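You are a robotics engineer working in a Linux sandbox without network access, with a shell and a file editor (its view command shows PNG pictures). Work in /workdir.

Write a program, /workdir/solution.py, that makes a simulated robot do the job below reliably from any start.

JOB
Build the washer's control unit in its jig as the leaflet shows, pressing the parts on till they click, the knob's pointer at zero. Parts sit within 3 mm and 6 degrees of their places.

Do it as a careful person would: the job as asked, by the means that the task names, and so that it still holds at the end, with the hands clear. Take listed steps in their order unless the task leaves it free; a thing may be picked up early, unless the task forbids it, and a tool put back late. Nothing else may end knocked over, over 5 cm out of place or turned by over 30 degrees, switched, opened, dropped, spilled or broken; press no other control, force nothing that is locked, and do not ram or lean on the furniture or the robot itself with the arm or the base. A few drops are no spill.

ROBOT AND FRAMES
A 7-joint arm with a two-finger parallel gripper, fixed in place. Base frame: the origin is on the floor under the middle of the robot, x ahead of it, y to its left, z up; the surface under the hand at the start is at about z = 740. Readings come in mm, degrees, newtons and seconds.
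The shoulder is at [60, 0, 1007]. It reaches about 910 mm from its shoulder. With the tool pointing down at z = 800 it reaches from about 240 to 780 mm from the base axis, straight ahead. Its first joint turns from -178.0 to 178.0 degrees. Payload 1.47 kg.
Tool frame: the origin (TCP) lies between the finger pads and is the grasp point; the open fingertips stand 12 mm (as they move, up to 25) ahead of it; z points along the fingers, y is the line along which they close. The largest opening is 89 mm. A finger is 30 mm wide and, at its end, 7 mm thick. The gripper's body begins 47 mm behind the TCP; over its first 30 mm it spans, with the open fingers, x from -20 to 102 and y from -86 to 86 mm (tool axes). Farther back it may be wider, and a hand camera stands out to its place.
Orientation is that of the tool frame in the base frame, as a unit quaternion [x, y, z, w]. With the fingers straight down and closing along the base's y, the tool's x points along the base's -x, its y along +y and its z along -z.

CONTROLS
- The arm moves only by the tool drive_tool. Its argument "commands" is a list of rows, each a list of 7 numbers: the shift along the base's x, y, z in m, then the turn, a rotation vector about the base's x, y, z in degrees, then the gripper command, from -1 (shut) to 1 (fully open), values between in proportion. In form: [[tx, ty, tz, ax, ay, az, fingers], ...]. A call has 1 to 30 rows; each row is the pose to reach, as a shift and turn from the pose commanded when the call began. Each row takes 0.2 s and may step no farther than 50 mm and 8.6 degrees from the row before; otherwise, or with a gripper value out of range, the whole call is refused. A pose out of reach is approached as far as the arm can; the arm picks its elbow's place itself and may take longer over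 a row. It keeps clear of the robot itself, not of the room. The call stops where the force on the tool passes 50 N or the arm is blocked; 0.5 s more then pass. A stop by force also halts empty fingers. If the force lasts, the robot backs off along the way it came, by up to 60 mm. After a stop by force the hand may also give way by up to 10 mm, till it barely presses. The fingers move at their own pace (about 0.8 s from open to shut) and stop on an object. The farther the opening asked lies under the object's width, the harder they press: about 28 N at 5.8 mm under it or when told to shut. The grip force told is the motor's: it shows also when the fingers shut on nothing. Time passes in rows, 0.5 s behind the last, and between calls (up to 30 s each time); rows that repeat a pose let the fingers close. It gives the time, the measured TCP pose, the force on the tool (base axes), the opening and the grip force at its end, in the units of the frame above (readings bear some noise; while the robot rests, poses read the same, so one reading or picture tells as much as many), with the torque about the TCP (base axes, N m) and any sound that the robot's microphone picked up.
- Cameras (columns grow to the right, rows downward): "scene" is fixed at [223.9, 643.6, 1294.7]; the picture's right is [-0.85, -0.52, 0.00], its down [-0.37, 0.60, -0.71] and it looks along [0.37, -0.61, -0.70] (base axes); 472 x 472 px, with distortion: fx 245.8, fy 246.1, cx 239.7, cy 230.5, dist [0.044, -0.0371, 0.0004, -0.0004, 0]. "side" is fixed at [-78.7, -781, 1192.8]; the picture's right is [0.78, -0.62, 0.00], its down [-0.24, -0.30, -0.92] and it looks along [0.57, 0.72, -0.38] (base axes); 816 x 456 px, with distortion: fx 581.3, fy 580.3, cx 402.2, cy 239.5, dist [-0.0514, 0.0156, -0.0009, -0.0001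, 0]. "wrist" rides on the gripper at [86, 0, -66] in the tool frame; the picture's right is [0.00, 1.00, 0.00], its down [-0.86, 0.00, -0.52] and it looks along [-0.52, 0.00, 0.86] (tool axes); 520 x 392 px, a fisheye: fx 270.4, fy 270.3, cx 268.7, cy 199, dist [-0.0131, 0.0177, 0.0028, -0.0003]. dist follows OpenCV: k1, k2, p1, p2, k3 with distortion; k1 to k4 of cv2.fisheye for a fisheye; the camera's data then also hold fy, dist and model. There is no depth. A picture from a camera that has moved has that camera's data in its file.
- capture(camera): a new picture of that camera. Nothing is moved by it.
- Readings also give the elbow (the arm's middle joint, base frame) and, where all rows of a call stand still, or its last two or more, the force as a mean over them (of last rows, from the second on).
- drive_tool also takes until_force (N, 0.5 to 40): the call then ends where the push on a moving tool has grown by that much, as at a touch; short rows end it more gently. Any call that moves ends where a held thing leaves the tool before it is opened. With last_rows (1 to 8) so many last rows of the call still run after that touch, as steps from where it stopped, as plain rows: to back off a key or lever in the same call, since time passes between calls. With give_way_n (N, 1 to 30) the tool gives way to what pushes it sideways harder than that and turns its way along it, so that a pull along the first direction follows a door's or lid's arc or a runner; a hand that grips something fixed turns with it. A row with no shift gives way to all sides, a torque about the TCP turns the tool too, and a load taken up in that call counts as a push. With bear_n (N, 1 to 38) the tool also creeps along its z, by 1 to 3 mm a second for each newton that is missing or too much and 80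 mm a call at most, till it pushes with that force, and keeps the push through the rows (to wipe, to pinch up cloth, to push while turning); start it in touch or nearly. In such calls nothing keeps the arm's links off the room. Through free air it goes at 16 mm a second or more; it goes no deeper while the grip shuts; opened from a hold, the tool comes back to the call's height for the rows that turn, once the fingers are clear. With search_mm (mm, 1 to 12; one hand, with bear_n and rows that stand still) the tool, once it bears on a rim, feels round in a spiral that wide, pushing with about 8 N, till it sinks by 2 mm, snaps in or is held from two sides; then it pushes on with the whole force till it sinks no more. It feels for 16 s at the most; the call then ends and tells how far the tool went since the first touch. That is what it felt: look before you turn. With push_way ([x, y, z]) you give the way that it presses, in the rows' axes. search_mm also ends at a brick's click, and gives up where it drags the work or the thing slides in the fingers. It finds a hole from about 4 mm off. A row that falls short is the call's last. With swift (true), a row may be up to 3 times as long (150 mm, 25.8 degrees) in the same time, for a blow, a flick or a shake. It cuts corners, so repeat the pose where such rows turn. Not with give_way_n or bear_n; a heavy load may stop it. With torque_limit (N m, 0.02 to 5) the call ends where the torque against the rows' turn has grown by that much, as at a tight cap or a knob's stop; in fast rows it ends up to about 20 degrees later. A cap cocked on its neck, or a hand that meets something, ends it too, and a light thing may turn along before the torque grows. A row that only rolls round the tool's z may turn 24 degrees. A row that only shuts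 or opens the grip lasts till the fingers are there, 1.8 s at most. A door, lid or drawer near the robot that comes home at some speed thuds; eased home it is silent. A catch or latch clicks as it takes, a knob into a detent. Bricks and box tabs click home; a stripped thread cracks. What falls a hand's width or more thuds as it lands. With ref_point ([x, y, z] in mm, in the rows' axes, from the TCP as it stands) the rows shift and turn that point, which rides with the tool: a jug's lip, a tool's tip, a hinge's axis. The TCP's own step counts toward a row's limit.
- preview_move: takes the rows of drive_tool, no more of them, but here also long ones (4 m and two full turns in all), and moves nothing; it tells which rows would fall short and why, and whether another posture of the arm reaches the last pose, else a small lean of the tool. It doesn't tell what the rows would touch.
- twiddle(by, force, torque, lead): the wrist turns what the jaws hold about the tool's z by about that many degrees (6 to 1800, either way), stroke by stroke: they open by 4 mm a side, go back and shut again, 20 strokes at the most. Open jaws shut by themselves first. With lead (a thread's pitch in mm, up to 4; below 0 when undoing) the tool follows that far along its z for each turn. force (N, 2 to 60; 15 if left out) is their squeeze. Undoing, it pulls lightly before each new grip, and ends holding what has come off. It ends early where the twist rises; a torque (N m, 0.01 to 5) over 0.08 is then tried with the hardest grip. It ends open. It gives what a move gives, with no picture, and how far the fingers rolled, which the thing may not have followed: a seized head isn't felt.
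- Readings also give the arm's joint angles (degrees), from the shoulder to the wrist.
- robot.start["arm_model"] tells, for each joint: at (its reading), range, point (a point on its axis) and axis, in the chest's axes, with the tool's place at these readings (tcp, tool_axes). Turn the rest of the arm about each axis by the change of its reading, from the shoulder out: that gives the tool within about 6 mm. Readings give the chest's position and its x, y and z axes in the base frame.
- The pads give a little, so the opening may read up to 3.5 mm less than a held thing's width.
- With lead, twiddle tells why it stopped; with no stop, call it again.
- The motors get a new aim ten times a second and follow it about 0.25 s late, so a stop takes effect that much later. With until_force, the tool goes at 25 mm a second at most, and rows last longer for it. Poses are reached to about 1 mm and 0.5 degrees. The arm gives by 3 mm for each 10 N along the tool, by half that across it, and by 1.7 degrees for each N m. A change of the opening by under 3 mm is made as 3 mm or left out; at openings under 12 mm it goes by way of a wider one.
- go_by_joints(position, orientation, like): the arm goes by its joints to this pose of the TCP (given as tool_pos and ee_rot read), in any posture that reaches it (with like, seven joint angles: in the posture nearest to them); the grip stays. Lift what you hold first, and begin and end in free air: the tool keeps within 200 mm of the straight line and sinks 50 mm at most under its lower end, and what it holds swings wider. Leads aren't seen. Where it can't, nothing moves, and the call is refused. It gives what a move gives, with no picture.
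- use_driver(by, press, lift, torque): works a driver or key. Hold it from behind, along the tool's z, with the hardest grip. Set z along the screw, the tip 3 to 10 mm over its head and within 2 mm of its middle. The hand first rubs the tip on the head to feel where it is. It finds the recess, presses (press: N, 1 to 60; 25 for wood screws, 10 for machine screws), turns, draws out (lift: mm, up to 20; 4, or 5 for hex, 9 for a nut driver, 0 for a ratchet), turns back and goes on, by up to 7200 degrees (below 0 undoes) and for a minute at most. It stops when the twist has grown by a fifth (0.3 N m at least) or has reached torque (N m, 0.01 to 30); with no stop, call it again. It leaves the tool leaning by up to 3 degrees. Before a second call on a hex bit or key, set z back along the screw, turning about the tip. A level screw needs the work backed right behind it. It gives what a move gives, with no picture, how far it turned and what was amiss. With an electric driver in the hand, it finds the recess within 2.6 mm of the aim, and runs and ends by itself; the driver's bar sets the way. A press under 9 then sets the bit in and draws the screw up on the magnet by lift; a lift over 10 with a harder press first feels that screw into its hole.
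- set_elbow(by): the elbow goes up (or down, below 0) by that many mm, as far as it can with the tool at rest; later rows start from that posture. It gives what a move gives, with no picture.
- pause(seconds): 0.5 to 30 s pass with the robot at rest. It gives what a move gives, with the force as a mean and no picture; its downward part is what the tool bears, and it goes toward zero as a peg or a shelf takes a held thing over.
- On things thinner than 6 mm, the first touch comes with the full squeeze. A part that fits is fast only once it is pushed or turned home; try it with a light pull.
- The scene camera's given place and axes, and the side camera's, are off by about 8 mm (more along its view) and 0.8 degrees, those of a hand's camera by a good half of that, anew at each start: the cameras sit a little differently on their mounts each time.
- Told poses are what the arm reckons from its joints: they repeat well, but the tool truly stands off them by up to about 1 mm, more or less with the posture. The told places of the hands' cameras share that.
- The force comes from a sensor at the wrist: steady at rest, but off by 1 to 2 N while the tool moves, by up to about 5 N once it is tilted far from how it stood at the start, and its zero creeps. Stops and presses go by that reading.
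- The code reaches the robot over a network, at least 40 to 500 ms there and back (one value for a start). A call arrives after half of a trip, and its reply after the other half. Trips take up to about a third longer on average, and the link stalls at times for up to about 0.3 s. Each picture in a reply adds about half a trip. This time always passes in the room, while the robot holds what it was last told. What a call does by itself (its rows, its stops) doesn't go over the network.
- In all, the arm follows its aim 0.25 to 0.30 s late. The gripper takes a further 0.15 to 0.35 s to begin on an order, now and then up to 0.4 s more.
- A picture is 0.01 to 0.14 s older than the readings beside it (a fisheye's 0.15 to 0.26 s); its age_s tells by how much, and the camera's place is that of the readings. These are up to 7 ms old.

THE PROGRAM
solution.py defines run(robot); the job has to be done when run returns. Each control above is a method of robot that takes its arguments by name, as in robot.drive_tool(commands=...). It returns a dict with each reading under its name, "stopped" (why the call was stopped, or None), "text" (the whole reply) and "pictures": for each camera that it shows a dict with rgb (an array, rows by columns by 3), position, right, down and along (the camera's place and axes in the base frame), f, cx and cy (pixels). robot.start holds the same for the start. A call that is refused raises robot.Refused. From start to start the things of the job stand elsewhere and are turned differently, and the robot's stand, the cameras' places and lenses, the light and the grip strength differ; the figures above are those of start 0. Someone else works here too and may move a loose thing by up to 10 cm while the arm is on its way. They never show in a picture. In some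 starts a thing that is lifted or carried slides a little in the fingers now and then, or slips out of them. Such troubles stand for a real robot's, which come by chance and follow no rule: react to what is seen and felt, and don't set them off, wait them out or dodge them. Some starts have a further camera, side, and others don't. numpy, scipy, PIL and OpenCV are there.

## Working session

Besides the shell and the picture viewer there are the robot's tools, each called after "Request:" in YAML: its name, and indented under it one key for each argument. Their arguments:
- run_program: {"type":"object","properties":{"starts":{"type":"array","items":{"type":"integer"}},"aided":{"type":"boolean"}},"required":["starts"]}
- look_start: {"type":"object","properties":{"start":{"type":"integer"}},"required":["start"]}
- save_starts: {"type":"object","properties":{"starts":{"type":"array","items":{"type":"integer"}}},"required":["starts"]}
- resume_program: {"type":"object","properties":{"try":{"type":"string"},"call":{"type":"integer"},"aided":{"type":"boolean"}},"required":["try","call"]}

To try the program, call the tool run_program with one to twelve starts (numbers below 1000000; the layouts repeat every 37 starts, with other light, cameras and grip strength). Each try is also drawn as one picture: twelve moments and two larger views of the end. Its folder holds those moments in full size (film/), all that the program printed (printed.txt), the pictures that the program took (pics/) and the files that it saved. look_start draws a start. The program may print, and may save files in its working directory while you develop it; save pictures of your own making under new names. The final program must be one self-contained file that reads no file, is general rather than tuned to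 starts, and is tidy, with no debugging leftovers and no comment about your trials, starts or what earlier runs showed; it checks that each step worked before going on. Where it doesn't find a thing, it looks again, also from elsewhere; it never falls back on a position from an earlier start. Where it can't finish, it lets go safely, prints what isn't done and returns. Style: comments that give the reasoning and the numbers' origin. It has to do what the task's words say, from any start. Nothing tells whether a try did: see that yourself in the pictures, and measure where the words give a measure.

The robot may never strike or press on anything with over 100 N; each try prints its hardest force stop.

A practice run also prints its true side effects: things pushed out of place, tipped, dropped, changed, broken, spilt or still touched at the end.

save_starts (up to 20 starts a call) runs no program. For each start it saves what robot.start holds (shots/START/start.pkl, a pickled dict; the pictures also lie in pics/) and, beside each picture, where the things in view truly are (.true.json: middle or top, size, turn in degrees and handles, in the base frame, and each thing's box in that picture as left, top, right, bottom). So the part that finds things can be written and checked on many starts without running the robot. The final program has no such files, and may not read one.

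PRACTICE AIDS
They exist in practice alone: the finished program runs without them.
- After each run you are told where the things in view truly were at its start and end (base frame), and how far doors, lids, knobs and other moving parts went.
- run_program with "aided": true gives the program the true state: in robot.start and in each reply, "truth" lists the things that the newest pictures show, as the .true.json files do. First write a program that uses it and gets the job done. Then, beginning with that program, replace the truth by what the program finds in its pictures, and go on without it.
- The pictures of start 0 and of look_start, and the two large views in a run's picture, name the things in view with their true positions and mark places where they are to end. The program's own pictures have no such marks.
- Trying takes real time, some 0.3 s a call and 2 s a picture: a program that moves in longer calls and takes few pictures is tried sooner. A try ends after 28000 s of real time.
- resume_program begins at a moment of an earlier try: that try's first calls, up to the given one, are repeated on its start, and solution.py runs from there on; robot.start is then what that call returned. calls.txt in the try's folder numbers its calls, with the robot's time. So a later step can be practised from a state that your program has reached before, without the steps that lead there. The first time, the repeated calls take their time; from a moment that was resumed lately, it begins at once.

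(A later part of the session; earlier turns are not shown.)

```bash
cd /workdir && sed -n 260,420p src/g_bench.py; cat src/h_kin.py
```

```text
            points = view.on_level(pixels_of(spot), self.level + 8)
            distance = np.linalg.norm(points.mean(0) - view.eye)
            if (5 < np.linalg.norm(points - points.mean(0), axis=1).max() < 65 and distance < 520
                    and blind[grown(spot, 1) & ~spot].mean() < 0.35):
                yield spot, distance

    def recognise(self, view, spot, blind, others=()):
        """The kind and pose that explain a spot best, by its paint, its outline and its edges; or None."""
        depth = cv2.distanceTransform(np.uint8(spot), cv2.DIST_L2, 3)
        tint = view.tints[depth >= min(2.5, 0.6 * depth.max())].mean(0)
        if chroma(tint) > 0.5:
            # The blur spreads a strong colour; the true outline is where it has faded to less than half.
            spot = spot & (chroma(view.tints) > 0.45 * chroma(tint))
        filled = view.silhouette(view.on_level(pixels_of(spot), self.level)) & ~blind
        centre = centre_of(filled)

        def centre_on_spot(thing):
            height = thing.middle[2]
            thing.frame[:3, 3] += view.on_level(centre, height) - thing.middle
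            for _ in range(2):
                own = centre_of(view.silhouette(thing.points[::2]) & ~blind, centre)
                thing.frame[:3, 3] += view.on_level(centre, height) - view.on_level(own, height)
            return thing

        def likeness(thing, play):
            own = view.silhouette(thing.points[::2]) & ~blind
            mark = self.marked(thing, [view], play) if thing.kind.mark and thing.upright else 1
            return np.count_nonzero(own & filled) / np.count_nonzero(own | filled) * mark * thing.belief

        guesses = []
        for kind in SMALL_KINDS:
            paint = np.exp(-0.04 * misfit(tint, kind.tint) ** 2)
            for rest, period, chance in rests(kind) if paint > 0.6 else ():
                turned = [centre_on_spot(Thing(kind, flat(0, 0, self.level, yaw) @ rest, paint * chance))
                          for yaw in range(0, period or 1, 30)]
                guesses += sorted(((likeness(guess, 2), guess, period) for guess in turned), key=itemgetter(0))[-4:]
        # Fitting takes time, so it is done only for the guesses that cover the spot about as well as the best.
        least = max([0.2] + [0.5 * score for score, _, _ in guesses])
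        found = []
        for score, guess, period in guesses:
            if score > least:
                guess.frame, support = fit(view, guess.kind.shape, guess.frame, (3, 3, 0, 0, 0, 16 if period else 0))
                also = [other for other in others if other.shows(guess.points[::5]).all()]
                supports = [support] + [fit(other, guess.kind.shape, guess.frame, (1.5, 1.5, 0, 0, 0, 0))[1]
                                        for other in also]
                # The socket tells top from foot; where neither end shows well, the better one is not marked down.
                twin = Thing(guess.kind, guess.overturned())
                ends = [np.prod([self.right_end(thing, each) for each in (view, *also)]) for thing in (guess, twin)]
                guess.belief = np.mean(supports) * likeness(guess, 1) * ends[0] / min(1, max(ends))
                # The more pictures there are, the more their edges count.
                found.append((guess.belief * np.mean(supports) ** (len(also) / 2), guess))
        return max((each for each in found if each[1].belief > 0.25), key=itemgetter(0), default=(0, None))[1]

    @staticmethod
    def right_end(thing, view):
        """How much likelier a pose gets by whether the end that faces the camera shows a socket.

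        A socket is darker than its rim by 0.4 to 2 in brightness, the middle of a top by 0.2 at most.
        """
        kind, eye = thing.kind, apply(inverse(thing.frame), view.eye)
        foot = eye[2] < 0
        if not kind.socket or not view.shows(thing.points[::5]).all():
            return 1.0

        def brightness(size):
            points = apply(thing.frame, kind.loop(*size, 0 if foot else kind.size[2]))
            return view.sample(view.project(points)[None], view.tints)[0, :, 2]

        socket = np.array(kind.socket)
        inside = np.r_[brightness(0.3 * socket), brightness(socket - 2)]
        darker = np.median(brightness((socket + kind.size[:2]) / 2)) - np.percentile(inside, 20)
        facing = np.interp(abs(eye[2]) / np.linalg.norm(eye), (0.15, 0.35), (0, 1))
        return np.interp(darker, (0.2, 0.45), (0.4, 1.5) if foot else (1, 0.4)) ** facing

    # ------------------------------------------------------------ a part that has fallen onto something

    def changes(self, view, before):
        """The mask of what a picture shows on and by the jig that an earlier one from the same pose did not."""
        rows, columns = view.rgb.shape[:2]
        points = view.on_level(np.dstack(np.meshgrid(range(columns), range(rows))), self.level + 20)
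        then = before.sample(before.project(points), before.tints)
        # The unit's play and the arm's friction shift things by up to 2 pixels.
        around = np.ones((5, 5))
        beyond = np.maximum(view.tints - cv2.dilate(then, around), cv2.erode(then, around) - view.tints)
        mask = (beyond > (0.08, 0.06, 0.12)).any(-1) & foreign(view.tints)
        mask &= (np.abs(apply(inverse(self.jig), points)[..., :2]) < (290, 190)).all(-1)
        for thing in self.things:
            mask &= ~grown(view.silhouette(thing.points), 4)
        return mask

    def patches(self, view, before):
        """The three largest patches of change, with their holes filled and the thin lines of shifted edges left out."""
        mask = cv2.morphologyEx(np.uint8(self.changes(view, before)), cv2.MORPH_OPEN, np.ones((3, 3))) > 0
        labels = cv2.connectedComponents(np.uint8(grown(mask, 2)))[1] * mask
        sizes = np.bincount(labels[mask], minlength=1)
        return [view.silhouette(view.on_level(pixels_of(labels == label), self.level))
                for label in np.argsort(-sizes)[:3] if sizes[label] > 25]

    def footprint(self, views, befores, solids):
        """Where two pictures of the jig agree that a small thing has come to lie: points at its mid-height, or None."""
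        found = []
        for masks in product(*map(self.patches, views, befores)) if len(views) == len(befores) == 2 else ():
            # The sight lines through the two patches' middles pass closest at the thing's.
            heights = self.level + np.arange(6.0, 80)[:, None]
            lines = [view.on_level(centre_of(mask), heights) for view, mask in zip(views, masks)]
            apart, middles = np.linalg.norm(lines[0] - lines[1], axis=1), np.mean(lines, 0)
            # Its shadow draws that point down, but it is at least 4 mm over any plate beneath.
            floor = max(solid.top_over(middles[[apart.argmin()]]) for solid in solids if solid.half[:2].min() > 20)
            middle = middles[max(apart.argmin(), np.searchsorted(heights[:, 0], floor + 4))]
            cells = middle + lattice(range(-36, 37, 2), range(-36, 37, 2), (0,))
            shares = [view.sample(view.project(cells)[None], np.float32(mask))[0] for view, mask in zip(views, masks)]
            cells = cells[np.minimum(*shares) > 0.5]
            if apart.min() < 10 and len(cells) > 15:        # half of what the buzzer, the smallest part, covers
                found.append(cells)
        return max(found, key=len, default=None)

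    def evidence(self, kind, view, before):
        """For each pixel, how much it speaks for a part of this kind: its paint, where it was not before."""
        new = ~self.blind(view, self.large())
        if before is not None:
            new |= self.changes(view, before)
        likeness = np.exp(-0.1 * misfit(view.tints, kind.tint) ** 2)
        return np.float32(np.where(foreign(view.tints), likeness - 1 + 1.3 * new, -1))

    def cover(self, kind, views, befores, point):
        """The frame near a point at which a long part's top covers the most evidence; good to about 5 mm.

        Six degrees of freedom are too many for a grid: the best of random poses are varied, ever less.
        """
        maps = [self.evidence(kind, view, before) for view, before in zip_longest(views, befores)]
        top = lattice(np.linspace(-0.48, 0.48, 24), np.linspace(-0.42, 0.42, 5), (0,)) * kind.size
        top[:, 2] = 2 if kind is BOARD else kind.body[3]
        random = np.random.default_rng(0)
        states = (*point[:2], self.level + 25, 0, 0, 0) + random.uniform(-1, 1, (3000, 6)) * (150, 150, 25, 10, 6, 90)
        for generation in range(10):
            turns = Rotation.from_euler('xyz', states[:, 3:], degrees=True).as_matrix()
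            points, scores = top @ turns.transpose(0, 2, 1) + states[:, None, :3], 0
            for view, values in zip(views, maps):
                rays = view.eye - points
                size = np.sqrt(np.abs((rays * turns[:, None, :, 2]).sum(-1)) / np.linalg.norm(rays, axis=-1) ** 3)
                seen = view.shows(points.reshape(-1, 3)).reshape(size.shape)
                scores += (view.sample(view.project(points), values) * seen * size).mean(1)
            best = states[np.argsort(-scores)[:30]]
            varied = best.repeat(20, 0) + random.normal(size=(600, 6)) * (20, 20, 10, 8, 4, 6) * 0.75 ** generation
            states = np.vstack([best, varied])
            states[:, 2], states[:, 3] = states[:, 2].clip(self.level, self.level + 60), states[:, 3].clip(-35, 35)
        return pose(best[0, :3], turns[scores.argmax()])

    def find_askew(self, kind, frame, views):
        """A long part that lies roughly at a frame, perhaps with one end or side propped up; or None."""
        ends = []
        for turned in (0, 180):
            thing = Thing(kind, frame @ spin(z=turned), 0)
            # Height and roll are the least sure, and neighbouring edges trap the fit: it gets a few jolts.
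            for jolt in (shift(), shift(z=8), spin(x=12), spin(x=-12), shift(z=-8)):
                jolted = Thing(kind, *fit_askew(views, kind.shape, thing.frame @ jolt))
                thing = max(thing, jolted, key=lambda each: each.belief)
            ends.append(thing)
        thing = max(ends, key=lambda end: end.belief * self.marked(end, views, 3))
        return thing if thing.belief > 0.45 and thing.frame[2, 2] > 0.8 else None

# ---------------------------------------------------------------- the arm

class Kinematics:
    """The arm's joints, from the model in robot.start."""

    # With the elbow bent less than 42 degrees the arm is within 10 mm of full
    # stretch and no longer follows a straight line well.
    LEAST_BEND = 42.0

    def __init__(self, start):
        model, chest = start['arm_model'], np.array(start['chest position'])
        self.at = np.array(model['at'])
        self.low, self.high = np.array(model['range']).T + [[3], [-3]]
        self.low[3] = self.LEAST_BEND
        self.points = np.array(model['point']) + chest
        self.axes = np.array(model['axis']) / np.linalg.norm(model['axis'], axis=1, keepdims=True)
        self.tool = pose(np.array(model['tcp']) + chest, np.array(model['tool_axes']).T)
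        self.shoulder = self.points[0]

    def forward(self, joints):
        """The tool's pose, and each joint's place and axis."""
        rotation, offset, points, axes = np.eye(3), np.zeros(3), [], []
        for point, axis, angle in zip(self.points, self.axes, joints - self.at):
            points.append(rotation @ point + offset)
            axes.append(rotation @ axis)
            own = turn(axis * angle)
            offset = offset + rotation @ (point - own @ point)
            rotation = rotation @ own
        return pose(offset, rotation) @ self.tool, np.array(points), np.array(axes)

    def bearing(self, point):
        return heading(point - self.shoulder)

    def radius(self, point):
        return float(np.linalg.norm((point - self.shoulder)[:2]))

    def at_polar(self, radius, bearing, z):
        return np.array([*(self.shoulder + radius * direction(bearing))[:2], z])

    def solve(self, tool):
        """The elbow-up posture that reaches a pose, or None. The third joint stays at zero."""
        bearing = self.bearing(tool[:3, 3])
        roll = wrap(bearing - heading(tool[:3, 1]) - 90)
        joints, moving = np.array([bearing, 25, 0, 110, 0, 45, roll], float), [0, 1, 3, 4, 5, 6]
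        for _ in range(25):
            reached, points, axes = self.forward(joints)
            # 200 mm of lever put turns and shifts on one scale.
            error = np.r_[tool[:3, 3] - reached[:3, 3], 200 * np.radians(turn_of(tool[:3, :3] @ reached[:3, :3].T))]
            if np.linalg.norm(error) < 0.3:
                joints[[0, 4, 6]] = wrap(joints[[0, 4, 6]])
                return joints if np.all((joints >= self.low) & (joints <= self.high)) else None
            slopes = np.vstack([np.cross(axes, reached[:3, 3] - points).T, 200 * axes.T])[:, moving]
            step = np.degrees(np.linalg.solve(slopes.T @ slopes + 30 * np.eye(6), slopes.T @ error))
            joints[moving] += step * min(1, 30 / np.abs(step).max())
        return None


def hand(position, yaw, lean=0.0):
    """A tool pose, fingers down, with the camera on the side that yaw names.

    A lean above zero swings the fingertips toward that side and raises the camera.
    """
    return flat(*position, yaw) @ spin(y=-lean) @ spin(x=180)


class Dropped(Exception):
    """The part has left the fingers."""


class Arm:
    """The robot's controls in terms of poses."""

    def __init__(self, robot):
        self.robot, self.reply = robot, robot.start
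        self.kinematics = Kinematics(robot.start)
        self.aim = self.tool
        self.fingers = 1.0
        # The camera's pose is always reckoned from the tool's, since it is the fingers that have to
        # meet what it sees. The pose told with each picture strays from that by up to 0.3 degrees.
        picture = robot.start['pictures']['wrist']
        axes = Rotation.from_matrix(np.stack([picture[name] for name in ('right', 'down', 'along')], 1))
        self.mount = inverse(self.tool) @ pose(picture['position'], axes.as_matrix())
        self.snapped = False    # whether the last catch that was heard snapped in, rather than popped out
        self.load = None        # the opening at which a part is held

    @property
    def tool(self):
        return pose(self.reply['tool_pos'], Rotation.from_quat(self.reply['ee_rot']).as_matrix())

    @property
    def opening(self):
        return self.reply['grip_width']

    @property
    def joints(self):
        return np.array(self.reply['joint angles'])

    def note(self, reply):
        self.reply = reply
        for sound in re.findall('snap|pop', ' '.join(re.findall('^heard.*', reply['text'], re.MULTILINE))):
            self.snapped = sound == 'snap'
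        if reply['stopped']:
            self.aim = self.tool
        if self.load and self.opening < self.load - 4:
            self.load = None
            raise Dropped
        return not reply['stopped']

    def drive(self, poses, **options):
        """One row for each pose. Tells whether the call ran to its end."""
        rows = [[*((p - self.aim)[:3, 3] / 1000), *turn_of(p[:3, :3] @ self.aim[:3, :3].T), self.fingers]
                for p in poses]
        reply = self.robot.drive_tool(commands=[[float(x) for x in row] for row in rows], **options)
        self.aim = poses[-1]
        return self.note(reply)

    def follow(self, poses, **options):
        return all(self.drive(poses[k:k + 30], **options) for k in range(0, len(poses), 30))

    def line(self, target, step=25.0, **options):
        """A straight move. The last row is repeated, so that the arm is at rest for a picture."""
        start = self.aim
        offset, swing = (target - start)[:3, 3], turn_of(target[:3, :3] @ start[:3, :3].T)
        count = int(max(np.linalg.norm(offset) / step, np.linalg.norm(swing) / 7)) + 1
        poses = [pose(start[:3, 3] + offset * k / count, turn(swing * k / count) @ start[:3, :3])
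                 for k in range(1, count + 1)] + [target]
        return self.follow(poses, **options)

    def stay(self, rows, **options):
        return self.drive([self.aim] * rows, **options)

    def open_to(self, opening):
        """Sets the opening that the following rows ask for; the command is linear in it."""
        self.fingers = float(np.clip(opening / 44.4 - 1, -1, 1))

    def sink(self, target, start, force):
        """Down onto a pose from start mm over it, till a touch. Tells whether there was one.

        Friction leaves the joints up to 1 mm short, alike for all of a move in one
        direction. So the miss is read on the way down and taken off the aim.
        """
        above = shift(z=start) @ target
        self.line(above, 5)
        offset, swing = (above - self.tool)[:3, 3] * (1, 1, 0), above[:3, :3] @ self.tool[:3, :3].T
        aim = pose(target[:3, 3] + offset, swing @ target[:3, :3])
        return not self.drive([shift(z=z) @ aim for z in np.arange(start - 3, -5, -3)], until_force=force)

    def relax(self):
        """Takes the load off without a pull or a shove: after a stop, the arm aims at where it truly is."""
        self.drive([self.aim @ shift(z=z) for z in range(1, 9)], until_force=1.5)

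    def by_joints(self, joints):
        target = self.kinematics.forward(joints)[0]
        try:
            reply = self.robot.go_by_joints(
                position=target[:3, 3].tolist(), like=joints.tolist(),
                orientation=Rotation.from_matrix(target[:3, :3]).as_quat().tolist())
        except self.robot.Refused:
            # The same way in rows; 3 degrees of all joints together stay under a row's 50 mm.
            postures = np.linspace(self.joints, joints, int(np.abs(joints - self.joints).sum() / 3) + 2)
            return self.follow([self.kinematics.forward(posture)[0] for posture in postures])
        self.aim = target
        return self.note(reply)

    def look(self):
        reply = self.robot.capture(camera='wrist')
        return View(reply['pictures']['wrist'], self.tool, self.opening, self.mount)
```

```bash
cd /workdir && cat src/i_plan.py
```

```text
# ---------------------------------------------------------------- planning

def hand_points(opening):
    """Points on the outside of the fingers, the body and the camera, in the tool frame."""
    tip, inner = tip_depth(opening), opening / 2
    half = np.vstack([
        lattice(np.linspace(-15, 15, 5), (inner, inner + 7.5), tip - np.array([0, 8, 16, 28])),
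        lattice((-19, 0, 19), (inner + 20, inner + 36), (tip - 42,)),
        lattice((-20, 10, 40, 70, 102), (0, 43, 86), (-47, -77)),
        lattice((-40, 35, 110), (0, 43, 86), (-85, -120)),
        lattice((-45, 45), (0, 55), (-170,))])
    return np.vstack([half, half * (1, -1, 1)])


def fingertips(width):
    """The corners of the fingers' ends as they hold a part, in the tool frame."""
    return lattice((-15, 15), (-width / 2 - 4, width / 2 + 4), (tip_depth(width),))


def swung(thing, tool, swing):
    """A thing as it is after the hand that holds it has leant on by the swing."""
    return Thing(thing.kind, tool @ spin(y=swing) @ inverse(tool) @ thing.frame)


@dataclass
class Hold:
    """A place where the fingers can close on a part."""
    point: np.ndarray
    yaw: float
    span: float
    suits_seat: bool
    tips: float = 2.0       # how high over the bench the fingertips stay
    slack: float = 12.0     # how much wider than the span the fingers come
    cost: float = 0.0
    rolls: bool = True      # whether the hand may lean sideways; the pads then tip the part likewise


@dataclass
class Grasp:
    tool: np.ndarray
    width: float
    use: str                # 'seat': straight to its seat; 'flip': to turn it up; 'shift': to lay it elsewhere; 'fish'
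    cost: float = 0.0
    slack: float = 12.0
    swing: float = 0.0      # how far the hand leans on before it sets a flipped part down

    @property
    def opening(self):
        return self.width + self.slack

    def likeness(self, other):
        """1 if both close along one line, within about 30 degrees; 2 if at the same place, too; else 0."""
        return (abs(self.tool[:3, 1] @ other.tool[:3, 1]) > 0.85) * (1 + (gap(self.tool, other.tool) < 4))


class Planner:
    """Chooses grasps, resting places and routes that the arm reaches and that touch nothing."""

    TRAVEL = 150.0      # the TCP's height in transit: the fingertips pass 58 mm over the finished unit
    APPROACH = 32.0     # the last stretch to a part goes along the fingers
    # The lean at the grasp and the swing of a flip. The hand's body keeps 20 mm off the bench
    # between leans of -28 and 62 degrees, which makes just a quarter turn.
    FLIPS = ((-28, 90), (62, -90), (-28, 65), (62, -65), (50, -65))

    def __init__(self, kinematics, bench):
        self.kinematics, self.bench = kinematics, bench
        self.foot = Bulk(pose(kinematics.shoulder - 150 * UP), np.array([100, 100, 260]), True)    # the arm's own

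    def raised(self, tool):
        return shift(z=max(0.0, self.bench.level + self.TRAVEL - tool[2, 3])) @ tool

    def obstacles(self, but=None):
        return self.bench.furniture() + [thing.bulk for thing in self.bench.things if thing is not but]

    def arm_clearance(self, joints, obstacles):
        """How far the forearm and wrist, taken as 55 mm thick all round, are from the bench and obstacles."""
        _, points, _ = self.kinematics.forward(joints)
        points = np.vstack([np.linspace(points[3], points[5], 7), np.linspace(points[5], points[6], 3)])
        return min(clearance(points, obstacles), points[:, 2].min() - self.bench.level) - 55

    def room(self, tool, opening, obstacles):
        """The hand's clearance on its way in to a pose; zero if the arm can't work there."""
        own = hand_points(opening)
        points = apply(tool, np.vstack([own - (0, 0, back) for back in (0, 16, self.APPROACH)]))
        room = clearance(points, obstacles + [self.foot])
        if room < 0.5 or apply(tool, own[own[:, 2] < -30])[:, 2].min() < self.bench.level + 8:
            return 0.0
        joints = self.kinematics.solve(tool)
        if joints is None or self.kinematics.solve(self.hover(tool)) is None:
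            return 0.0
        return room if self.arm_clearance(joints, obstacles) >= 10 else 0.0

    def hover(self, tool, long=False):
        """Where the last look at a part is taken. The camera stands back, if it can, to see a long one's near end."""
        back = self.raised(tool @ shift(35, 0, -110))
        if long and tool[2, 2] < -0.99 and self.kinematics.solve(back) is not None:
            return back
        return self.raised(tool @ shift(z=-110))

    def set_down(self, tool, width, height):
        """The tool moved up or down till the lowest corner of the fingers is so high over the bench."""
        return shift(z=self.bench.level + height - apply(tool, fingertips(width))[:, 2].min()) @ tool

    def holds(self, thing):
        """Where the fingers can close on a thing."""
        kind, frame = thing.kind, thing.frame
        x, length, width, height = kind.body
        middle = apply(frame, (x, 0, height / 2))
        if kind.round and abs(frame[2, 2]) > 0.9:
            # The knob's pointer is measured best when it points at the camera.
            return [Hold(middle, yaw_of(frame) + turned, width, kind is not KNOB or turned == 90, rolls=False)
                    for turned in range(0, 360, 15)]
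        if kind.long:
            usual = [Hold(middle, yaw_of(frame) + turned, width, True, kind.tips) for turned in (0, 180)]
            return usual + self.spare_holds(thing)
        # The selector can't be taken by foot and shaft.
        spans = (length, width) if kind is SELECTOR else (length, width, height)
        return [Hold(middle, heading(frame[:3, axis]) + turned, span, axis == 1 or kind is SELECTOR,
                     rolls=not kind.round)
                for axis, span in enumerate(spans) for turned in (-90, 90) if abs(frame[2, axis]) < 0.5]

    @staticmethod
    def spare_holds(thing):
        """Holds on a long part for when a neighbour, or the end of the reach, rules out the usual one."""
        kind, yaw = thing.kind, yaw_of(thing.frame)
        if kind is BOARD:       # by the other two faces of its transformer
            point = apply(thing.frame, (kind.body[0], 0, 0))
            return [Hold(point, yaw + turned, kind.body[1], False, 7, cost=60, rolls=False) for turned in (-90, 90)]
        # Each place is x, y, span, tips and slack. The farther from the middle, the more the weight twists the pads.
        places = [(x, 0, kind.body[2], kind.tips, 12) for x in (-76, -38, 38, 76)]
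        if kind is HOUSING:     # by one wall, between the ribs
            places += [(x, 26.7 * side, 5.9, 4.5, 12) for x in (-76, 0, 76) for side in (-1, 1)]
        else:                   # by a rail of the fascia, with one finger in its window
            places += [(0, 19 * side, 21, 8, 7) for side in (-1, 1)]
        return [Hold(apply(thing.frame, (x, y, 0)), yaw + turned, span, False, tips, slack, 0.7 * abs(x) + 40 * bool(y))
                for x, y, span, tips, slack in places for turned in (0, 180)]

    def grasps(self, thing):
        """The ways of taking a thing that bring it on: to its seat, or nearer to upright."""
        for hold in self.holds(thing):
            if not thing.upright:
                yield from self.flips(thing, hold.yaw, hold.span)
            elif hold.suits_seat:
                yield Grasp(self.set_down(hand(hold.point, hold.yaw), hold.span, thing.kind.tips), hold.span, 'seat')

    def shifts(self, thing):
        """The ways of taking a thing only to lay it elsewhere: leaning to reach it, or off-centre to clear another."""
        top = 2 * (thing.middle[2] - self.bench.level)
        stances = list(product((-20, -10, 0, 10, 20, 28, 36, 44, 52), (0, -8, 8, -16, 16, -24, 24), (0,)))
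        stances += product((0, 10), (0,), (-10, 10))
        for hold, (lean, side, aside) in product(self.holds(thing), stances):
            # A sideways lean lifts one fingertip; it still has to reach well down the part.
            lifted = hold.tips + (hold.span + 4) * np.sin(np.radians(abs(side)))
            if side and (not hold.rolls or lifted > top - (6 if hold.slack == 12 else 0)):
                continue
            tool = hand(hold.point, hold.yaw, lean) @ spin(x=side)
            # Leaning, the pad's lower corner is brought to the part, rather than its middle.
            touch = apply(tool, (aside or np.clip(-lean / 2, -10, 10), 0, tip_depth(hold.span) - 4))
            tool = self.set_down(shift(*(hold.point - touch)[:2]) @ tool, hold.span, hold.tips)
            cost = 200 + hold.cost + abs(lean) + 2 * abs(side) + 2 * abs(aside)
            yield Grasp(tool, hold.span, 'shift', cost, min(hold.slack, 8) if aside else hold.slack)

    def flips(self, thing, yaw, span):
        """Grasps from which a swing about the line of the fingers turns a part's top upward by one face.

        The fingers have to clear the bench both before and after, so their end cuts across the
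        part's corner. That leaves too little of the smallest parts: these are swung by 65 degrees
        only, and tip onto the new face when they are let go.
        """
        _, length, width, height = thing.kind.body
        if thing.kind.round:
            length = width = 0      # the pads touch it along a line
        skin = apply(thing.frame, lattice(*(np.linspace(-0.4, 0.4, 5) * size for size in (length, width)),
                                          np.linspace(0.1, 0.9, 5) * height))
        body = thing.points[thing.kind.points[:, 2] < height + 1]
        new_base, new_height = np.ptp(body[:, 2]), np.ptp(body @ direction(yaw))
        tipping = np.degrees(np.arctan2(new_base, new_height))
        if new_height > 40 and not thing.kind.round:
            return
        moves = lattice(np.arange(-20, 21), (0,), np.arange(-32, 8))
        for lean, swing in self.FLIPS:
            tool = hand(thing.middle, yaw, lean)
            after = swung(thing, tool, swing)
            if after.frame[2, 2] < thing.frame[2, 2] + 0.5 or 90 - abs(swing) > 0.65 * tipping:
                continue
            corners = fingertips(span) + moves[:, None]
            clear = ((apply(tool, corners)[..., 2].min(1) > self.bench.level + 2)
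                     & (apply(tool @ spin(y=swing), corners)[..., 2].min(1) > after.points[:, 2].min() + 2))
            on_pad = apply(inverse(tool), skin) - moves[:, None]
            covered = ((np.abs(on_pad[..., 0]) < 14.5) & (on_pad[..., 2] < tip_depth(span) - 0.5)).mean(1) * clear
            best = (covered - 0.002 * np.linalg.norm(moves - (0, 0, 7), axis=1)).argmax()
            if covered[best] > 0.1:
                cost = 100 + 60 * max(0.0, 0.6 - covered[best]) + 25 * (abs(swing) < 90)
                yield Grasp(tool @ pose(moves[best]), span, 'flip', cost, swing=swing)

    def fishing(self, footprint, yaws, lowest, solids):
        """Grasps of something that lies on the solids and is known by its footprint: the narrow and deep ones first."""
        middle, grasps = footprint.mean(0), []
        for yaw, aside in product(yaws, (0, -8, 8)):
            across = (footprint - middle) @ direction(yaw + 90)
            span = np.ptp(across)
            place = flat(*middle, yaw) @ shift(aside, across.min() + span / 2)
            # The fingers come 5 mm wide of it, are 7 mm thick, and close in by up to 10 mm on a blurred outline.
            closing = np.arange(max(0, span / 2 - 10), span / 2 + 14, 2)
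            swept = apply(place, lattice(range(-16, 17, 2), np.r_[closing, -closing], (0,)))
            tips = max([lowest] + [solid.top_over(swept) + 1 for solid in solids]) - self.bench.level
            tool = self.set_down(hand(place[:3, 3], yaw), span, tips)
            if span < 75 and self.room(tool, span + 10, self.bench.furniture(jig=False)):
                # What has dropped onto a socket or peg can't turn, and jams in a grip that is not square to the unit.
                skew = abs(wrap(yaw - yaw_of(self.bench.jig), 90)) > 1
                grasps.append(Grasp(tool, span, 'fish', tips + 0.2 * span + 0.2 * abs(aside) + 4 * skew, 10))
        return sorted(grasps, key=lambda grasp: grasp.cost)

    def plan(self, thing, joints):
        """The best grasp and, unless it serves for the seat, where to set the thing down. None if there is none."""
        obstacles = self.obstacles(but=thing)
        for grasps in (self.grasps, self.shifts):
            rated = []
            for grasp in sorted(grasps(thing), key=lambda grasp: grasp.cost):
                if len(rated) > 3 and grasp.cost >= min(cost for cost, _ in rated):
                    break
                room = self.room(grasp.tool, grasp.opening, obstacles)
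                if room:
                    roll = self.kinematics.solve(grasp.tool)[6]
                    # Room beyond 8 mm is of no use; of equal grasps, the one that turns the wrist least wins.
                    turning = abs(roll) + abs(roll - joints[6])
                    rated.append((grasp.cost + 6 * max(0.0, 8 - room) + turning / 30, grasp))
            # The search for a place takes seconds where there is none, so few grasps get one.
            for _, grasp in sorted(rated, key=itemgetter(0))[:4]:
                place = None if grasp.use == 'seat' else self.resting_place(thing, grasp)
                if grasp.use == 'seat' or place is not None:
                    return grasp, place
        return None

    def resting_place(self, thing, grasp):
        """A free spot within easy reach where the grasp can leave the thing and the next can take it.

        Returns the thing's frame as it is let go and as it then lies, or None.
        """
        kinematics, bench = self.kinematics, self.bench
        held, obstacles = inverse(grasp.tool) @ thing.frame, self.obstacles(but=thing)
        released = swung(thing, grasp.tool, grasp.swing).grounded()
        settled = swung(thing, grasp.tool, 90 * np.sign(grasp.swing)).grounded()
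        spots = [kinematics.at_polar(radius, bearing, bench.level)
                 for radius in range(360, 661, 30) for bearing in range(-90, 121, 4)]
        spots.sort(key=lambda spot: np.linalg.norm(spot - thing.middle) + abs(kinematics.radius(spot) - 520))
        facing, own = heading((released @ inverse(held))[:3, 1]) - 90, Thing(thing.kind, settled).bulk.points()
        places = (flat(*spot, kinematics.bearing(spot) - facing + turned)
                  for spot in spots if bench.on_mat(spot, 60) and clearance(spot[None] + 8 * UP, obstacles) > 40
                  for turned in (0, 30, -30, 60, -60, 90, -90, 180))
        free = (place for place in places
                if bench.on_mat(apply(place, own), 30).all() and clearance(apply(place, own), obstacles) > 28)
        for place in islice(free, 400):
            later = self.grasps(Thing(thing.kind, place @ settled))
            if (self.room(place @ released @ inverse(held), grasp.opening, obstacles) > 8
                    and any(self.room(then.tool, then.opening, obstacles) > 3 for then in later)):
                return place @ released, place @ settled
        return None

    def route(self, start, end, points):
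        """Postures from one to the other, such that the points (tool frame) clear the furniture.

        The arm may go directly, draw in before or after it swings round, or both.
        """
        furniture, level = self.bench.furniture() + [self.foot], self.bench.level
        tucked = self.kinematics.solve(hand(self.kinematics.at_polar(430, 0, level + self.TRAVEL + 30), 0))

        def facing(posture, other):
            return np.r_[other[0], posture[1:6], other[6]]

        routes = []
        for stops in ([], [facing(end, start)], [facing(start, end)], [facing(tucked, start), facing(tucked, end)]):
            stops = [start, *stops, end]
            postures = np.vstack([np.linspace(a, b, int(np.abs(b - a).max() / 6) + 2) for a, b in pairwise(stops)])
            swept = np.vstack([apply(self.kinematics.forward(posture)[0], points) for posture in postures])
            routes.append((min(clearance(swept, furniture), swept[:, 2].min() - level - 30), stops))
            if routes[-1][0] > 25:
                break
        stops = max(routes, key=lambda route: route[0])[1]
        # go_by_joints keeps within 200 mm of the straight line, which holds for swings of up to 70 degrees.
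        return [posture for a, b in pairwise(stops)
                for posture in np.linspace(a, b, int(abs(b[0] - a[0]) / 70) + 2)[1:]]
```

```bash
cd /workdir && sed -n 1,300p src/j_build.py
```

```text
# ---------------------------------------------------------------- the job

class Stuck(Exception):
    """The job can't go on."""


class Builder:
    RANGE = 960     # how far round the shoulder the bench is mapped: the arm's 910 mm, and half a small part's spot
    SURE = 0.38     # a right fit has a support of 0.5 or more, a misplaced one of under 0.3

    def __init__(self, robot):
        self.arm = Arm(robot)
        self.kinematics = self.arm.kinematics
        self.bench = Bench(level=740.0)     # the task's rough figure, till the fingers have felt it
        self.planner = Planner(self.kinematics, self.bench)
        self.unit = {}      # the jig and the long parts in it, by kind
        self.held = None    # the part in the fingers, with its frame in the tool's
        self.grasp = None
        self.origin = None  # where that part was picked up
        self.sank = False   # whether it went all the way down onto its seat
        self.last_views = []    # of the unit, after the last step
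        self.tumbled = set()    # the kinds of which a part may have fallen over

    def say(self, *words):
        pass

    # ------------------------------------------------------------ moving and looking

    def rise(self):
        above = self.planner.raised(self.arm.aim)
        if above[2, 3] > self.arm.aim[2, 3] + 1:
            self.arm.line(above, 40)

    def travel(self, target):
        """Straight up, by the joints to over the target, and straight down. Tells whether it got there."""
        arm, planner = self.arm, self.planner
        self.rise()
        points = hand_points(arm.opening)[::3]
        if self.held:
            points = np.vstack([points, self.held.bulk.points()[::5]])
        posture = self.kinematics.solve(planner.raised(target))
        if posture is None:
            return False
        return all(arm.by_joints(stop) for stop in planner.route(arm.joints, posture, points)) and arm.line(target, 40)

    def look(self):
        return self.bench.balance(self.arm.look())

    def overlook(self, radius, bearing, lean):
        """A picture from 330 mm over the bench, as a list of one; empty if the arm can't get there."""
        eye = self.kinematics.at_polar(radius, bearing, self.bench.level + 330)
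        self.arm.open_to(89)
        return [self.arm.look()] if self.travel(hand(eye, bearing, lean) @ pose(-self.arm.mount[:3, 3])) else []

    def sweep(self, offset):
        """Pictures of all that the arm reaches, in a near and a far ring."""
        return [view for radius, lean, bearings in ((400, 14, range(-50, 91, 35)), (530, 43, range(95, -56, -30)))
                for bearing in bearings for view in self.overlook(radius, bearing + offset, lean)]

    def view_along(self, frame):
        """Pictures from over both ends of something as long as the jig, or those that the arm can take."""
        arm, views = self.arm, {}
        arm.open_to(89)
        for yaw in sorted((yaw_of(frame), yaw_of(frame) + 180), key=lambda yaw: -direction(yaw) @ arm.aim[:3, 0]):
            if self.travel(hand((*frame[:2, 3], self.bench.level + 165), yaw) @ shift(35)):
                views[yaw] = self.look()
        return [views[yaw] for yaw in sorted(views)]

    def take_stock(self, views):
        """Finds the loose parts anew in a sweep's pictures."""
        bench = self.bench
        bench.things = []
        # Each long part is blanked once found, so that one grey strip is not taken for another.
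        for kind in (FASCIA, BOARD, HOUSING):
            if kind not in self.unit:
                plan = Plan(views, self.kinematics.shoulder, self.RANGE, bench.level + 8, bench.large())
                thing = bench.find_long(kind, plan, views)
                bench.things += [thing] if thing else []
        for view in views:
            bench.update(view)
        self.say('stock', len(bench.things), bench.things)

    def survey(self):
        bench, shoulder = self.bench, self.kinematics.shoulder
        for offset in (0, 17, -17):
            views = self.sweep(offset)
            bench.learn_mat(views)
            views = [bench.balance(view) for view in views]
            plan = Plan(views, shoulder, self.RANGE, bench.level + 8)
            jig, bench.leaflet = bench.find_long(JIG, plan, views), bench.find_leaflet(plan, views)
            if jig and self.calibrate(jig.frame):
                break
        else:
            raise Stuck('the jig was not found')
        for view in views:
            view.remount(self.arm.mount)
        plan = Plan(views, shoulder, self.RANGE, bench.level)
        bench.edge, bench.leaflet = plan.outline(), bench.find_leaflet(plan, views)
        self.take_stock(views)
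        self.last_views = self.view_along(bench.jig)

    def calibrate(self, jig):
        """Feels the jig's height, and finds how the camera sits from pictures of the jig."""
        arm, bench = self.arm, self.bench
        yaw, views = yaw_of(jig), []
        # Opposite sides tell the mount's shift from the jig's, two heights tell its turn, and the lean its height.
        stances = (-30, 150, 0, 0), (-90, 70, 0, 0), (0, 150, 90, 25), (90, 70, 180, 0), (30, 150, 180, 0)
        for x, height, turned, lean in stances:
            if self.travel(hand(apply(jig, (x, 0, 8)), yaw + turned, lean) @ shift(z=-height)):
                views.append(self.look())
        arm.open_to(18)
        plate = hand(apply(jig, (0, 0, 8 + tip_depth(18))), yaw + 180)
        arm.line(shift(z=15) @ plate, 40)
        touched = not arm.line(shift(z=-15) @ plate, 3, until_force=3)
        level = arm.tool[2, 3] - tip_depth(arm.opening) - 8
        arm.line(shift(z=30) @ plate)
        if not touched:
            return False
        bench.level = jig[2, 3] = level
        mount, frame, support = fit_mount(views, JIG.shape, jig)
        self.say('calibrated', level, (inverse(arm.mount) @ mount)[:3, 3], turn_of(inverse(arm.mount) @ mount), frame[:2, 3], yaw_of(frame), support)
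        if support < 0.6:       # the jig's plain, sharp edges give 0.7 or more
            return False
        # Only now is its label sure to be seen where it is looked for.
        ends = [Thing(JIG, frame @ spin(z=turned)) for turned in (0, 180)]
        thing = max(ends, key=lambda end: bench.marked(end, views, 2))
        arm.mount, bench.jig, self.unit = mount, thing.frame, {JIG: thing}
        return True

    # ------------------------------------------------------------ picking up

    def known(self, kind):
        return [thing for thing in self.bench.things if thing.kind is kind and thing.belief]

    def find(self, kind):
        """A loose part of this kind that can be taken, the surest and nearest; if none is known, it is searched for."""
        for offset in (17, -17, 0):
            if not self.known(kind):
                self.take_stock([self.bench.balance(view) for view in self.sweep(offset)])
        if not self.known(kind):
            raise Stuck(f'no {kind.name} was found')
        things = sorted(self.known(kind), key=lambda thing: gap(thing.frame, self.bench.jig) - 600 * thing.belief)
        return next((thing for thing in things if self.planner.plan(thing, self.arm.joints)), things[0])

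    def view_round(self, point):
        """Two pictures of the surroundings of a place, a near and a far one."""
        views = []
        for beyond in (-70, 70):
            radius = self.kinematics.radius(point) + beyond
            eye = np.clip(radius - 60, 400, 530)
            # The fingers take up the lower part of the picture, so the place is put 14 degrees
            # above the camera's axis, which itself lies 31 degrees under the fingers' line.
            lean = np.clip(np.degrees(np.arctan2(radius - eye, 330)) + 17, 10, 55)
            views += [self.bench.balance(view) for view in self.overlook(eye, self.kinematics.bearing(point), lean)]
        return views

    def look_round(self, kind, point):
        """Looks for a part round the place where it was lost from sight."""
        bench, views = self.bench, self.view_round(point)
        if views and kind.long:
            thing = bench.find_long(kind, Plan(views, point, 320, bench.level + 8, bench.large()), views)
            bench.things += [thing] if thing else []
        for view in views:
            bench.update(view)
        self.say('looked round', self.known(kind))

    def look_again(self, thing, others):
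        """The part as a new picture shows it, or None if it is not there."""
        bench, kind, view = self.bench, thing.kind, self.look()
        thing.distance = np.inf
        bench.update(view, others)
        if thing in bench.things:
            # It makes no spot of its own if it is long, or joins a neighbour in the picture.
            turning = 2.5 if kind.long else 12 if kind.period or not thing.upright else 0
            thing.frame, support = fit(view, kind.shape, thing.frame, (6, 6, 0, 0, 0, turning),
                                       thing.frame[:3, :3] if kind.long else np.eye(3))
            if kind.long:
                support *= bench.marked(thing, [view], 2) ** 0.5
            thing.belief, thing.distance = support * (support > self.SURE), np.linalg.norm(thing.middle - view.eye)
            self.say('refitted', thing, support)
            if kind.long and not thing.belief:
                bench.things.remove(thing)
        seen = min(self.known(kind), key=lambda other: gap(other.frame, thing.frame), default=None)
        if seen and gap(seen.frame, thing.frame) < 130 and seen.distance < 350:
            if kind is RING and seen.frame[:3, 2] @ thing.frame[:3, 2] < -0.5:      # a picture doesn't tell its top
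                seen.frame = seen.overturned()
            return seen
        self.look_round(kind, thing.middle)
        return None

    def examine(self, thing):
        """Pictures of a part from three sides; from one alone, a part that has fallen over may seem upright."""
        self.arm.open_to(89)
        bearing = self.kinematics.bearing(thing.middle)
        # 80 mm aside, the camera looks down at about 50 degrees and sees top and side alike.
        return [self.look() for turned in (-120, 0, 120)
                if self.travel(self.planner.raised(hand(thing.middle, bearing + turned) @ shift(80)))]

    def fetch(self, kind):
        """Takes a part as its seat needs it, first standing it up or bringing it nearer if need be."""
        arm, planner = self.arm, self.planner
        thing, others, retaken = None, [], False
        for attempt in range(20):
            if thing is None:
                thing, others = self.find(kind), []
            if not thing.upright and kind is not SELECTOR:      # which is delivered lying
                self.tumbled.add(kind)
            if kind in self.tumbled and not kind.long and not others:
                others = self.examine(thing)
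                thing = self.look_again(thing, others[:-1]) if others else thing
                self.say('examined', len(others), thing)
                if thing is None:
                    continue
            plan = planner.plan(thing, arm.joints)
            if plan is None:
                self.say('NOTE no plan', thing)
                self.bench.things.remove(thing)
                self.look_round(kind, thing.middle)
                thing = None
                continue
            arm.open_to(plan[0].opening)
            hover = planner.hover(plan[0].tool, kind.long)
            thing = self.look_again(thing, others) if self.travel(hover) else None
            plan = thing and planner.plan(thing, arm.joints)
            self.say('seen', kind.name, thing, plan)
            if not plan:
                continue
            grasp, place = plan
            # The picture should be fresh when the fingers go down. If it calls for a grasp a long
            # way off, another is taken from there; but only once, as two grasps may be equally good.
            step = inverse(hover) @ planner.hover(grasp.tool, kind.long)
            if np.linalg.norm(step[:3, 3]) > 45 or np.linalg.norm(turn_of(step)) > 35:
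                retaken = not retaken
                if retaken or not self.travel(hover @ step):
                    continue
            others, retaken = [], False
            # The pads give by up to 3.5 mm, but mostly by under 1. A part's height and width differ
            # by 1.5 mm or more, so the opening tells whether one that has fallen really stands upright.
            wary = kind in self.tumbled and not kind.long and attempt < 8
            if not self.grip(thing, grasp, 4.5 if place else 1.3 if wary else 3.5):
                continue
            if place is None:
                return
            thing = self.lay_down(*place)
        raise Stuck(f'the {kind.name} could not be picked up')

    def grip(self, thing, grasp, tolerance=4.5):
        """Goes down to a part and shuts on it. Tells whether it holds it, as wide as planned within the tolerance."""
        arm, fishing = self.arm, grasp.use == 'fish'
        arm.open_to(grasp.opening)
        before = grasp.tool @ shift(z=-self.planner.APPROACH)
        arm.line(before, 35)
        touched = not arm.line(grasp.tool, 5, until_force=5)
        # A touch near the end is the fingertips on what the part lies on; an earlier one, on a part.
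        if np.linalg.norm((grasp.tool - arm.tool)[:3, 3]) > (2.5 if touched and not fishing else 6):
            self.say('descent stopped', (grasp.tool - arm.tool)[:3, 3])
            arm.line(before)
            return False
        if touched:
            self.say('touched', (grasp.tool - arm.tool)[:3, 3], arm.reply['force'])
            arm.line(shift(z=0.7) @ arm.tool)
        arm.open_to(0)
        arm.stay(1)
        self.say('gripped', arm.opening, grasp.width, arm.reply['grasp_force'], (inverse(grasp.tool) @ arm.tool)[:3, 3])
        # The pads centre and square the part; along them, it stays where it was.
        along = (inverse(arm.tool) @ grasp.tool)[:3, 3] * (1, 0, 1)
        self.held, self.grasp = Thing(thing.kind, shift(*along) @ inverse(grasp.tool) @ thing.frame), grasp
        if fishing:
            good = arm.opening > min(thing.kind.size) - 2
        else:
            # The fingers would also shut on a long part that has been moved along itself.
            good = abs(arm.opening - grasp.width) < tolerance and (
                not thing.kind.long or self.fit_held(self.look())[1] > self.SURE)
        if not good:
            self.say('NOTE bad grip')
            self.let_go(max(arm.opening + 6, grasp.opening))
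            return False
        arm.load = arm.opening
        self.bench.things = [other for other in self.bench.things if other is not thing]
        return True

    def lay_down(self, released, settled):
        """Sets the held part down on the bench, by touch. Returns it as a loose thing."""
        arm, thing = self.arm, Thing(self.held.kind, settled)
        tool = released @ inverse(self.held.frame)
        if self.travel(shift(z=26) @ tool):
            arm.line(shift(z=-4) @ tool, 4, until_force=4)
            self.say('laid', (arm.tool - tool)[:3, 3], arm.reply['force'], arm.opening)
        self.let_go(self.grasp.opening)
        self.bench.things.append(thing)
        return thing

    def put_back(self):
        """Lays a part that is held upright back on the bench."""
        thing = self.carried()
        level = Thing(thing.kind, flat(*thing.frame[:3, 3], yaw_of(thing.frame)))
        grasp = Grasp(level.frame @ inverse(self.held.frame), self.grasp.width, 'shift')
        place = self.planner.resting_place(level, grasp) or (self.origin, self.origin)
```

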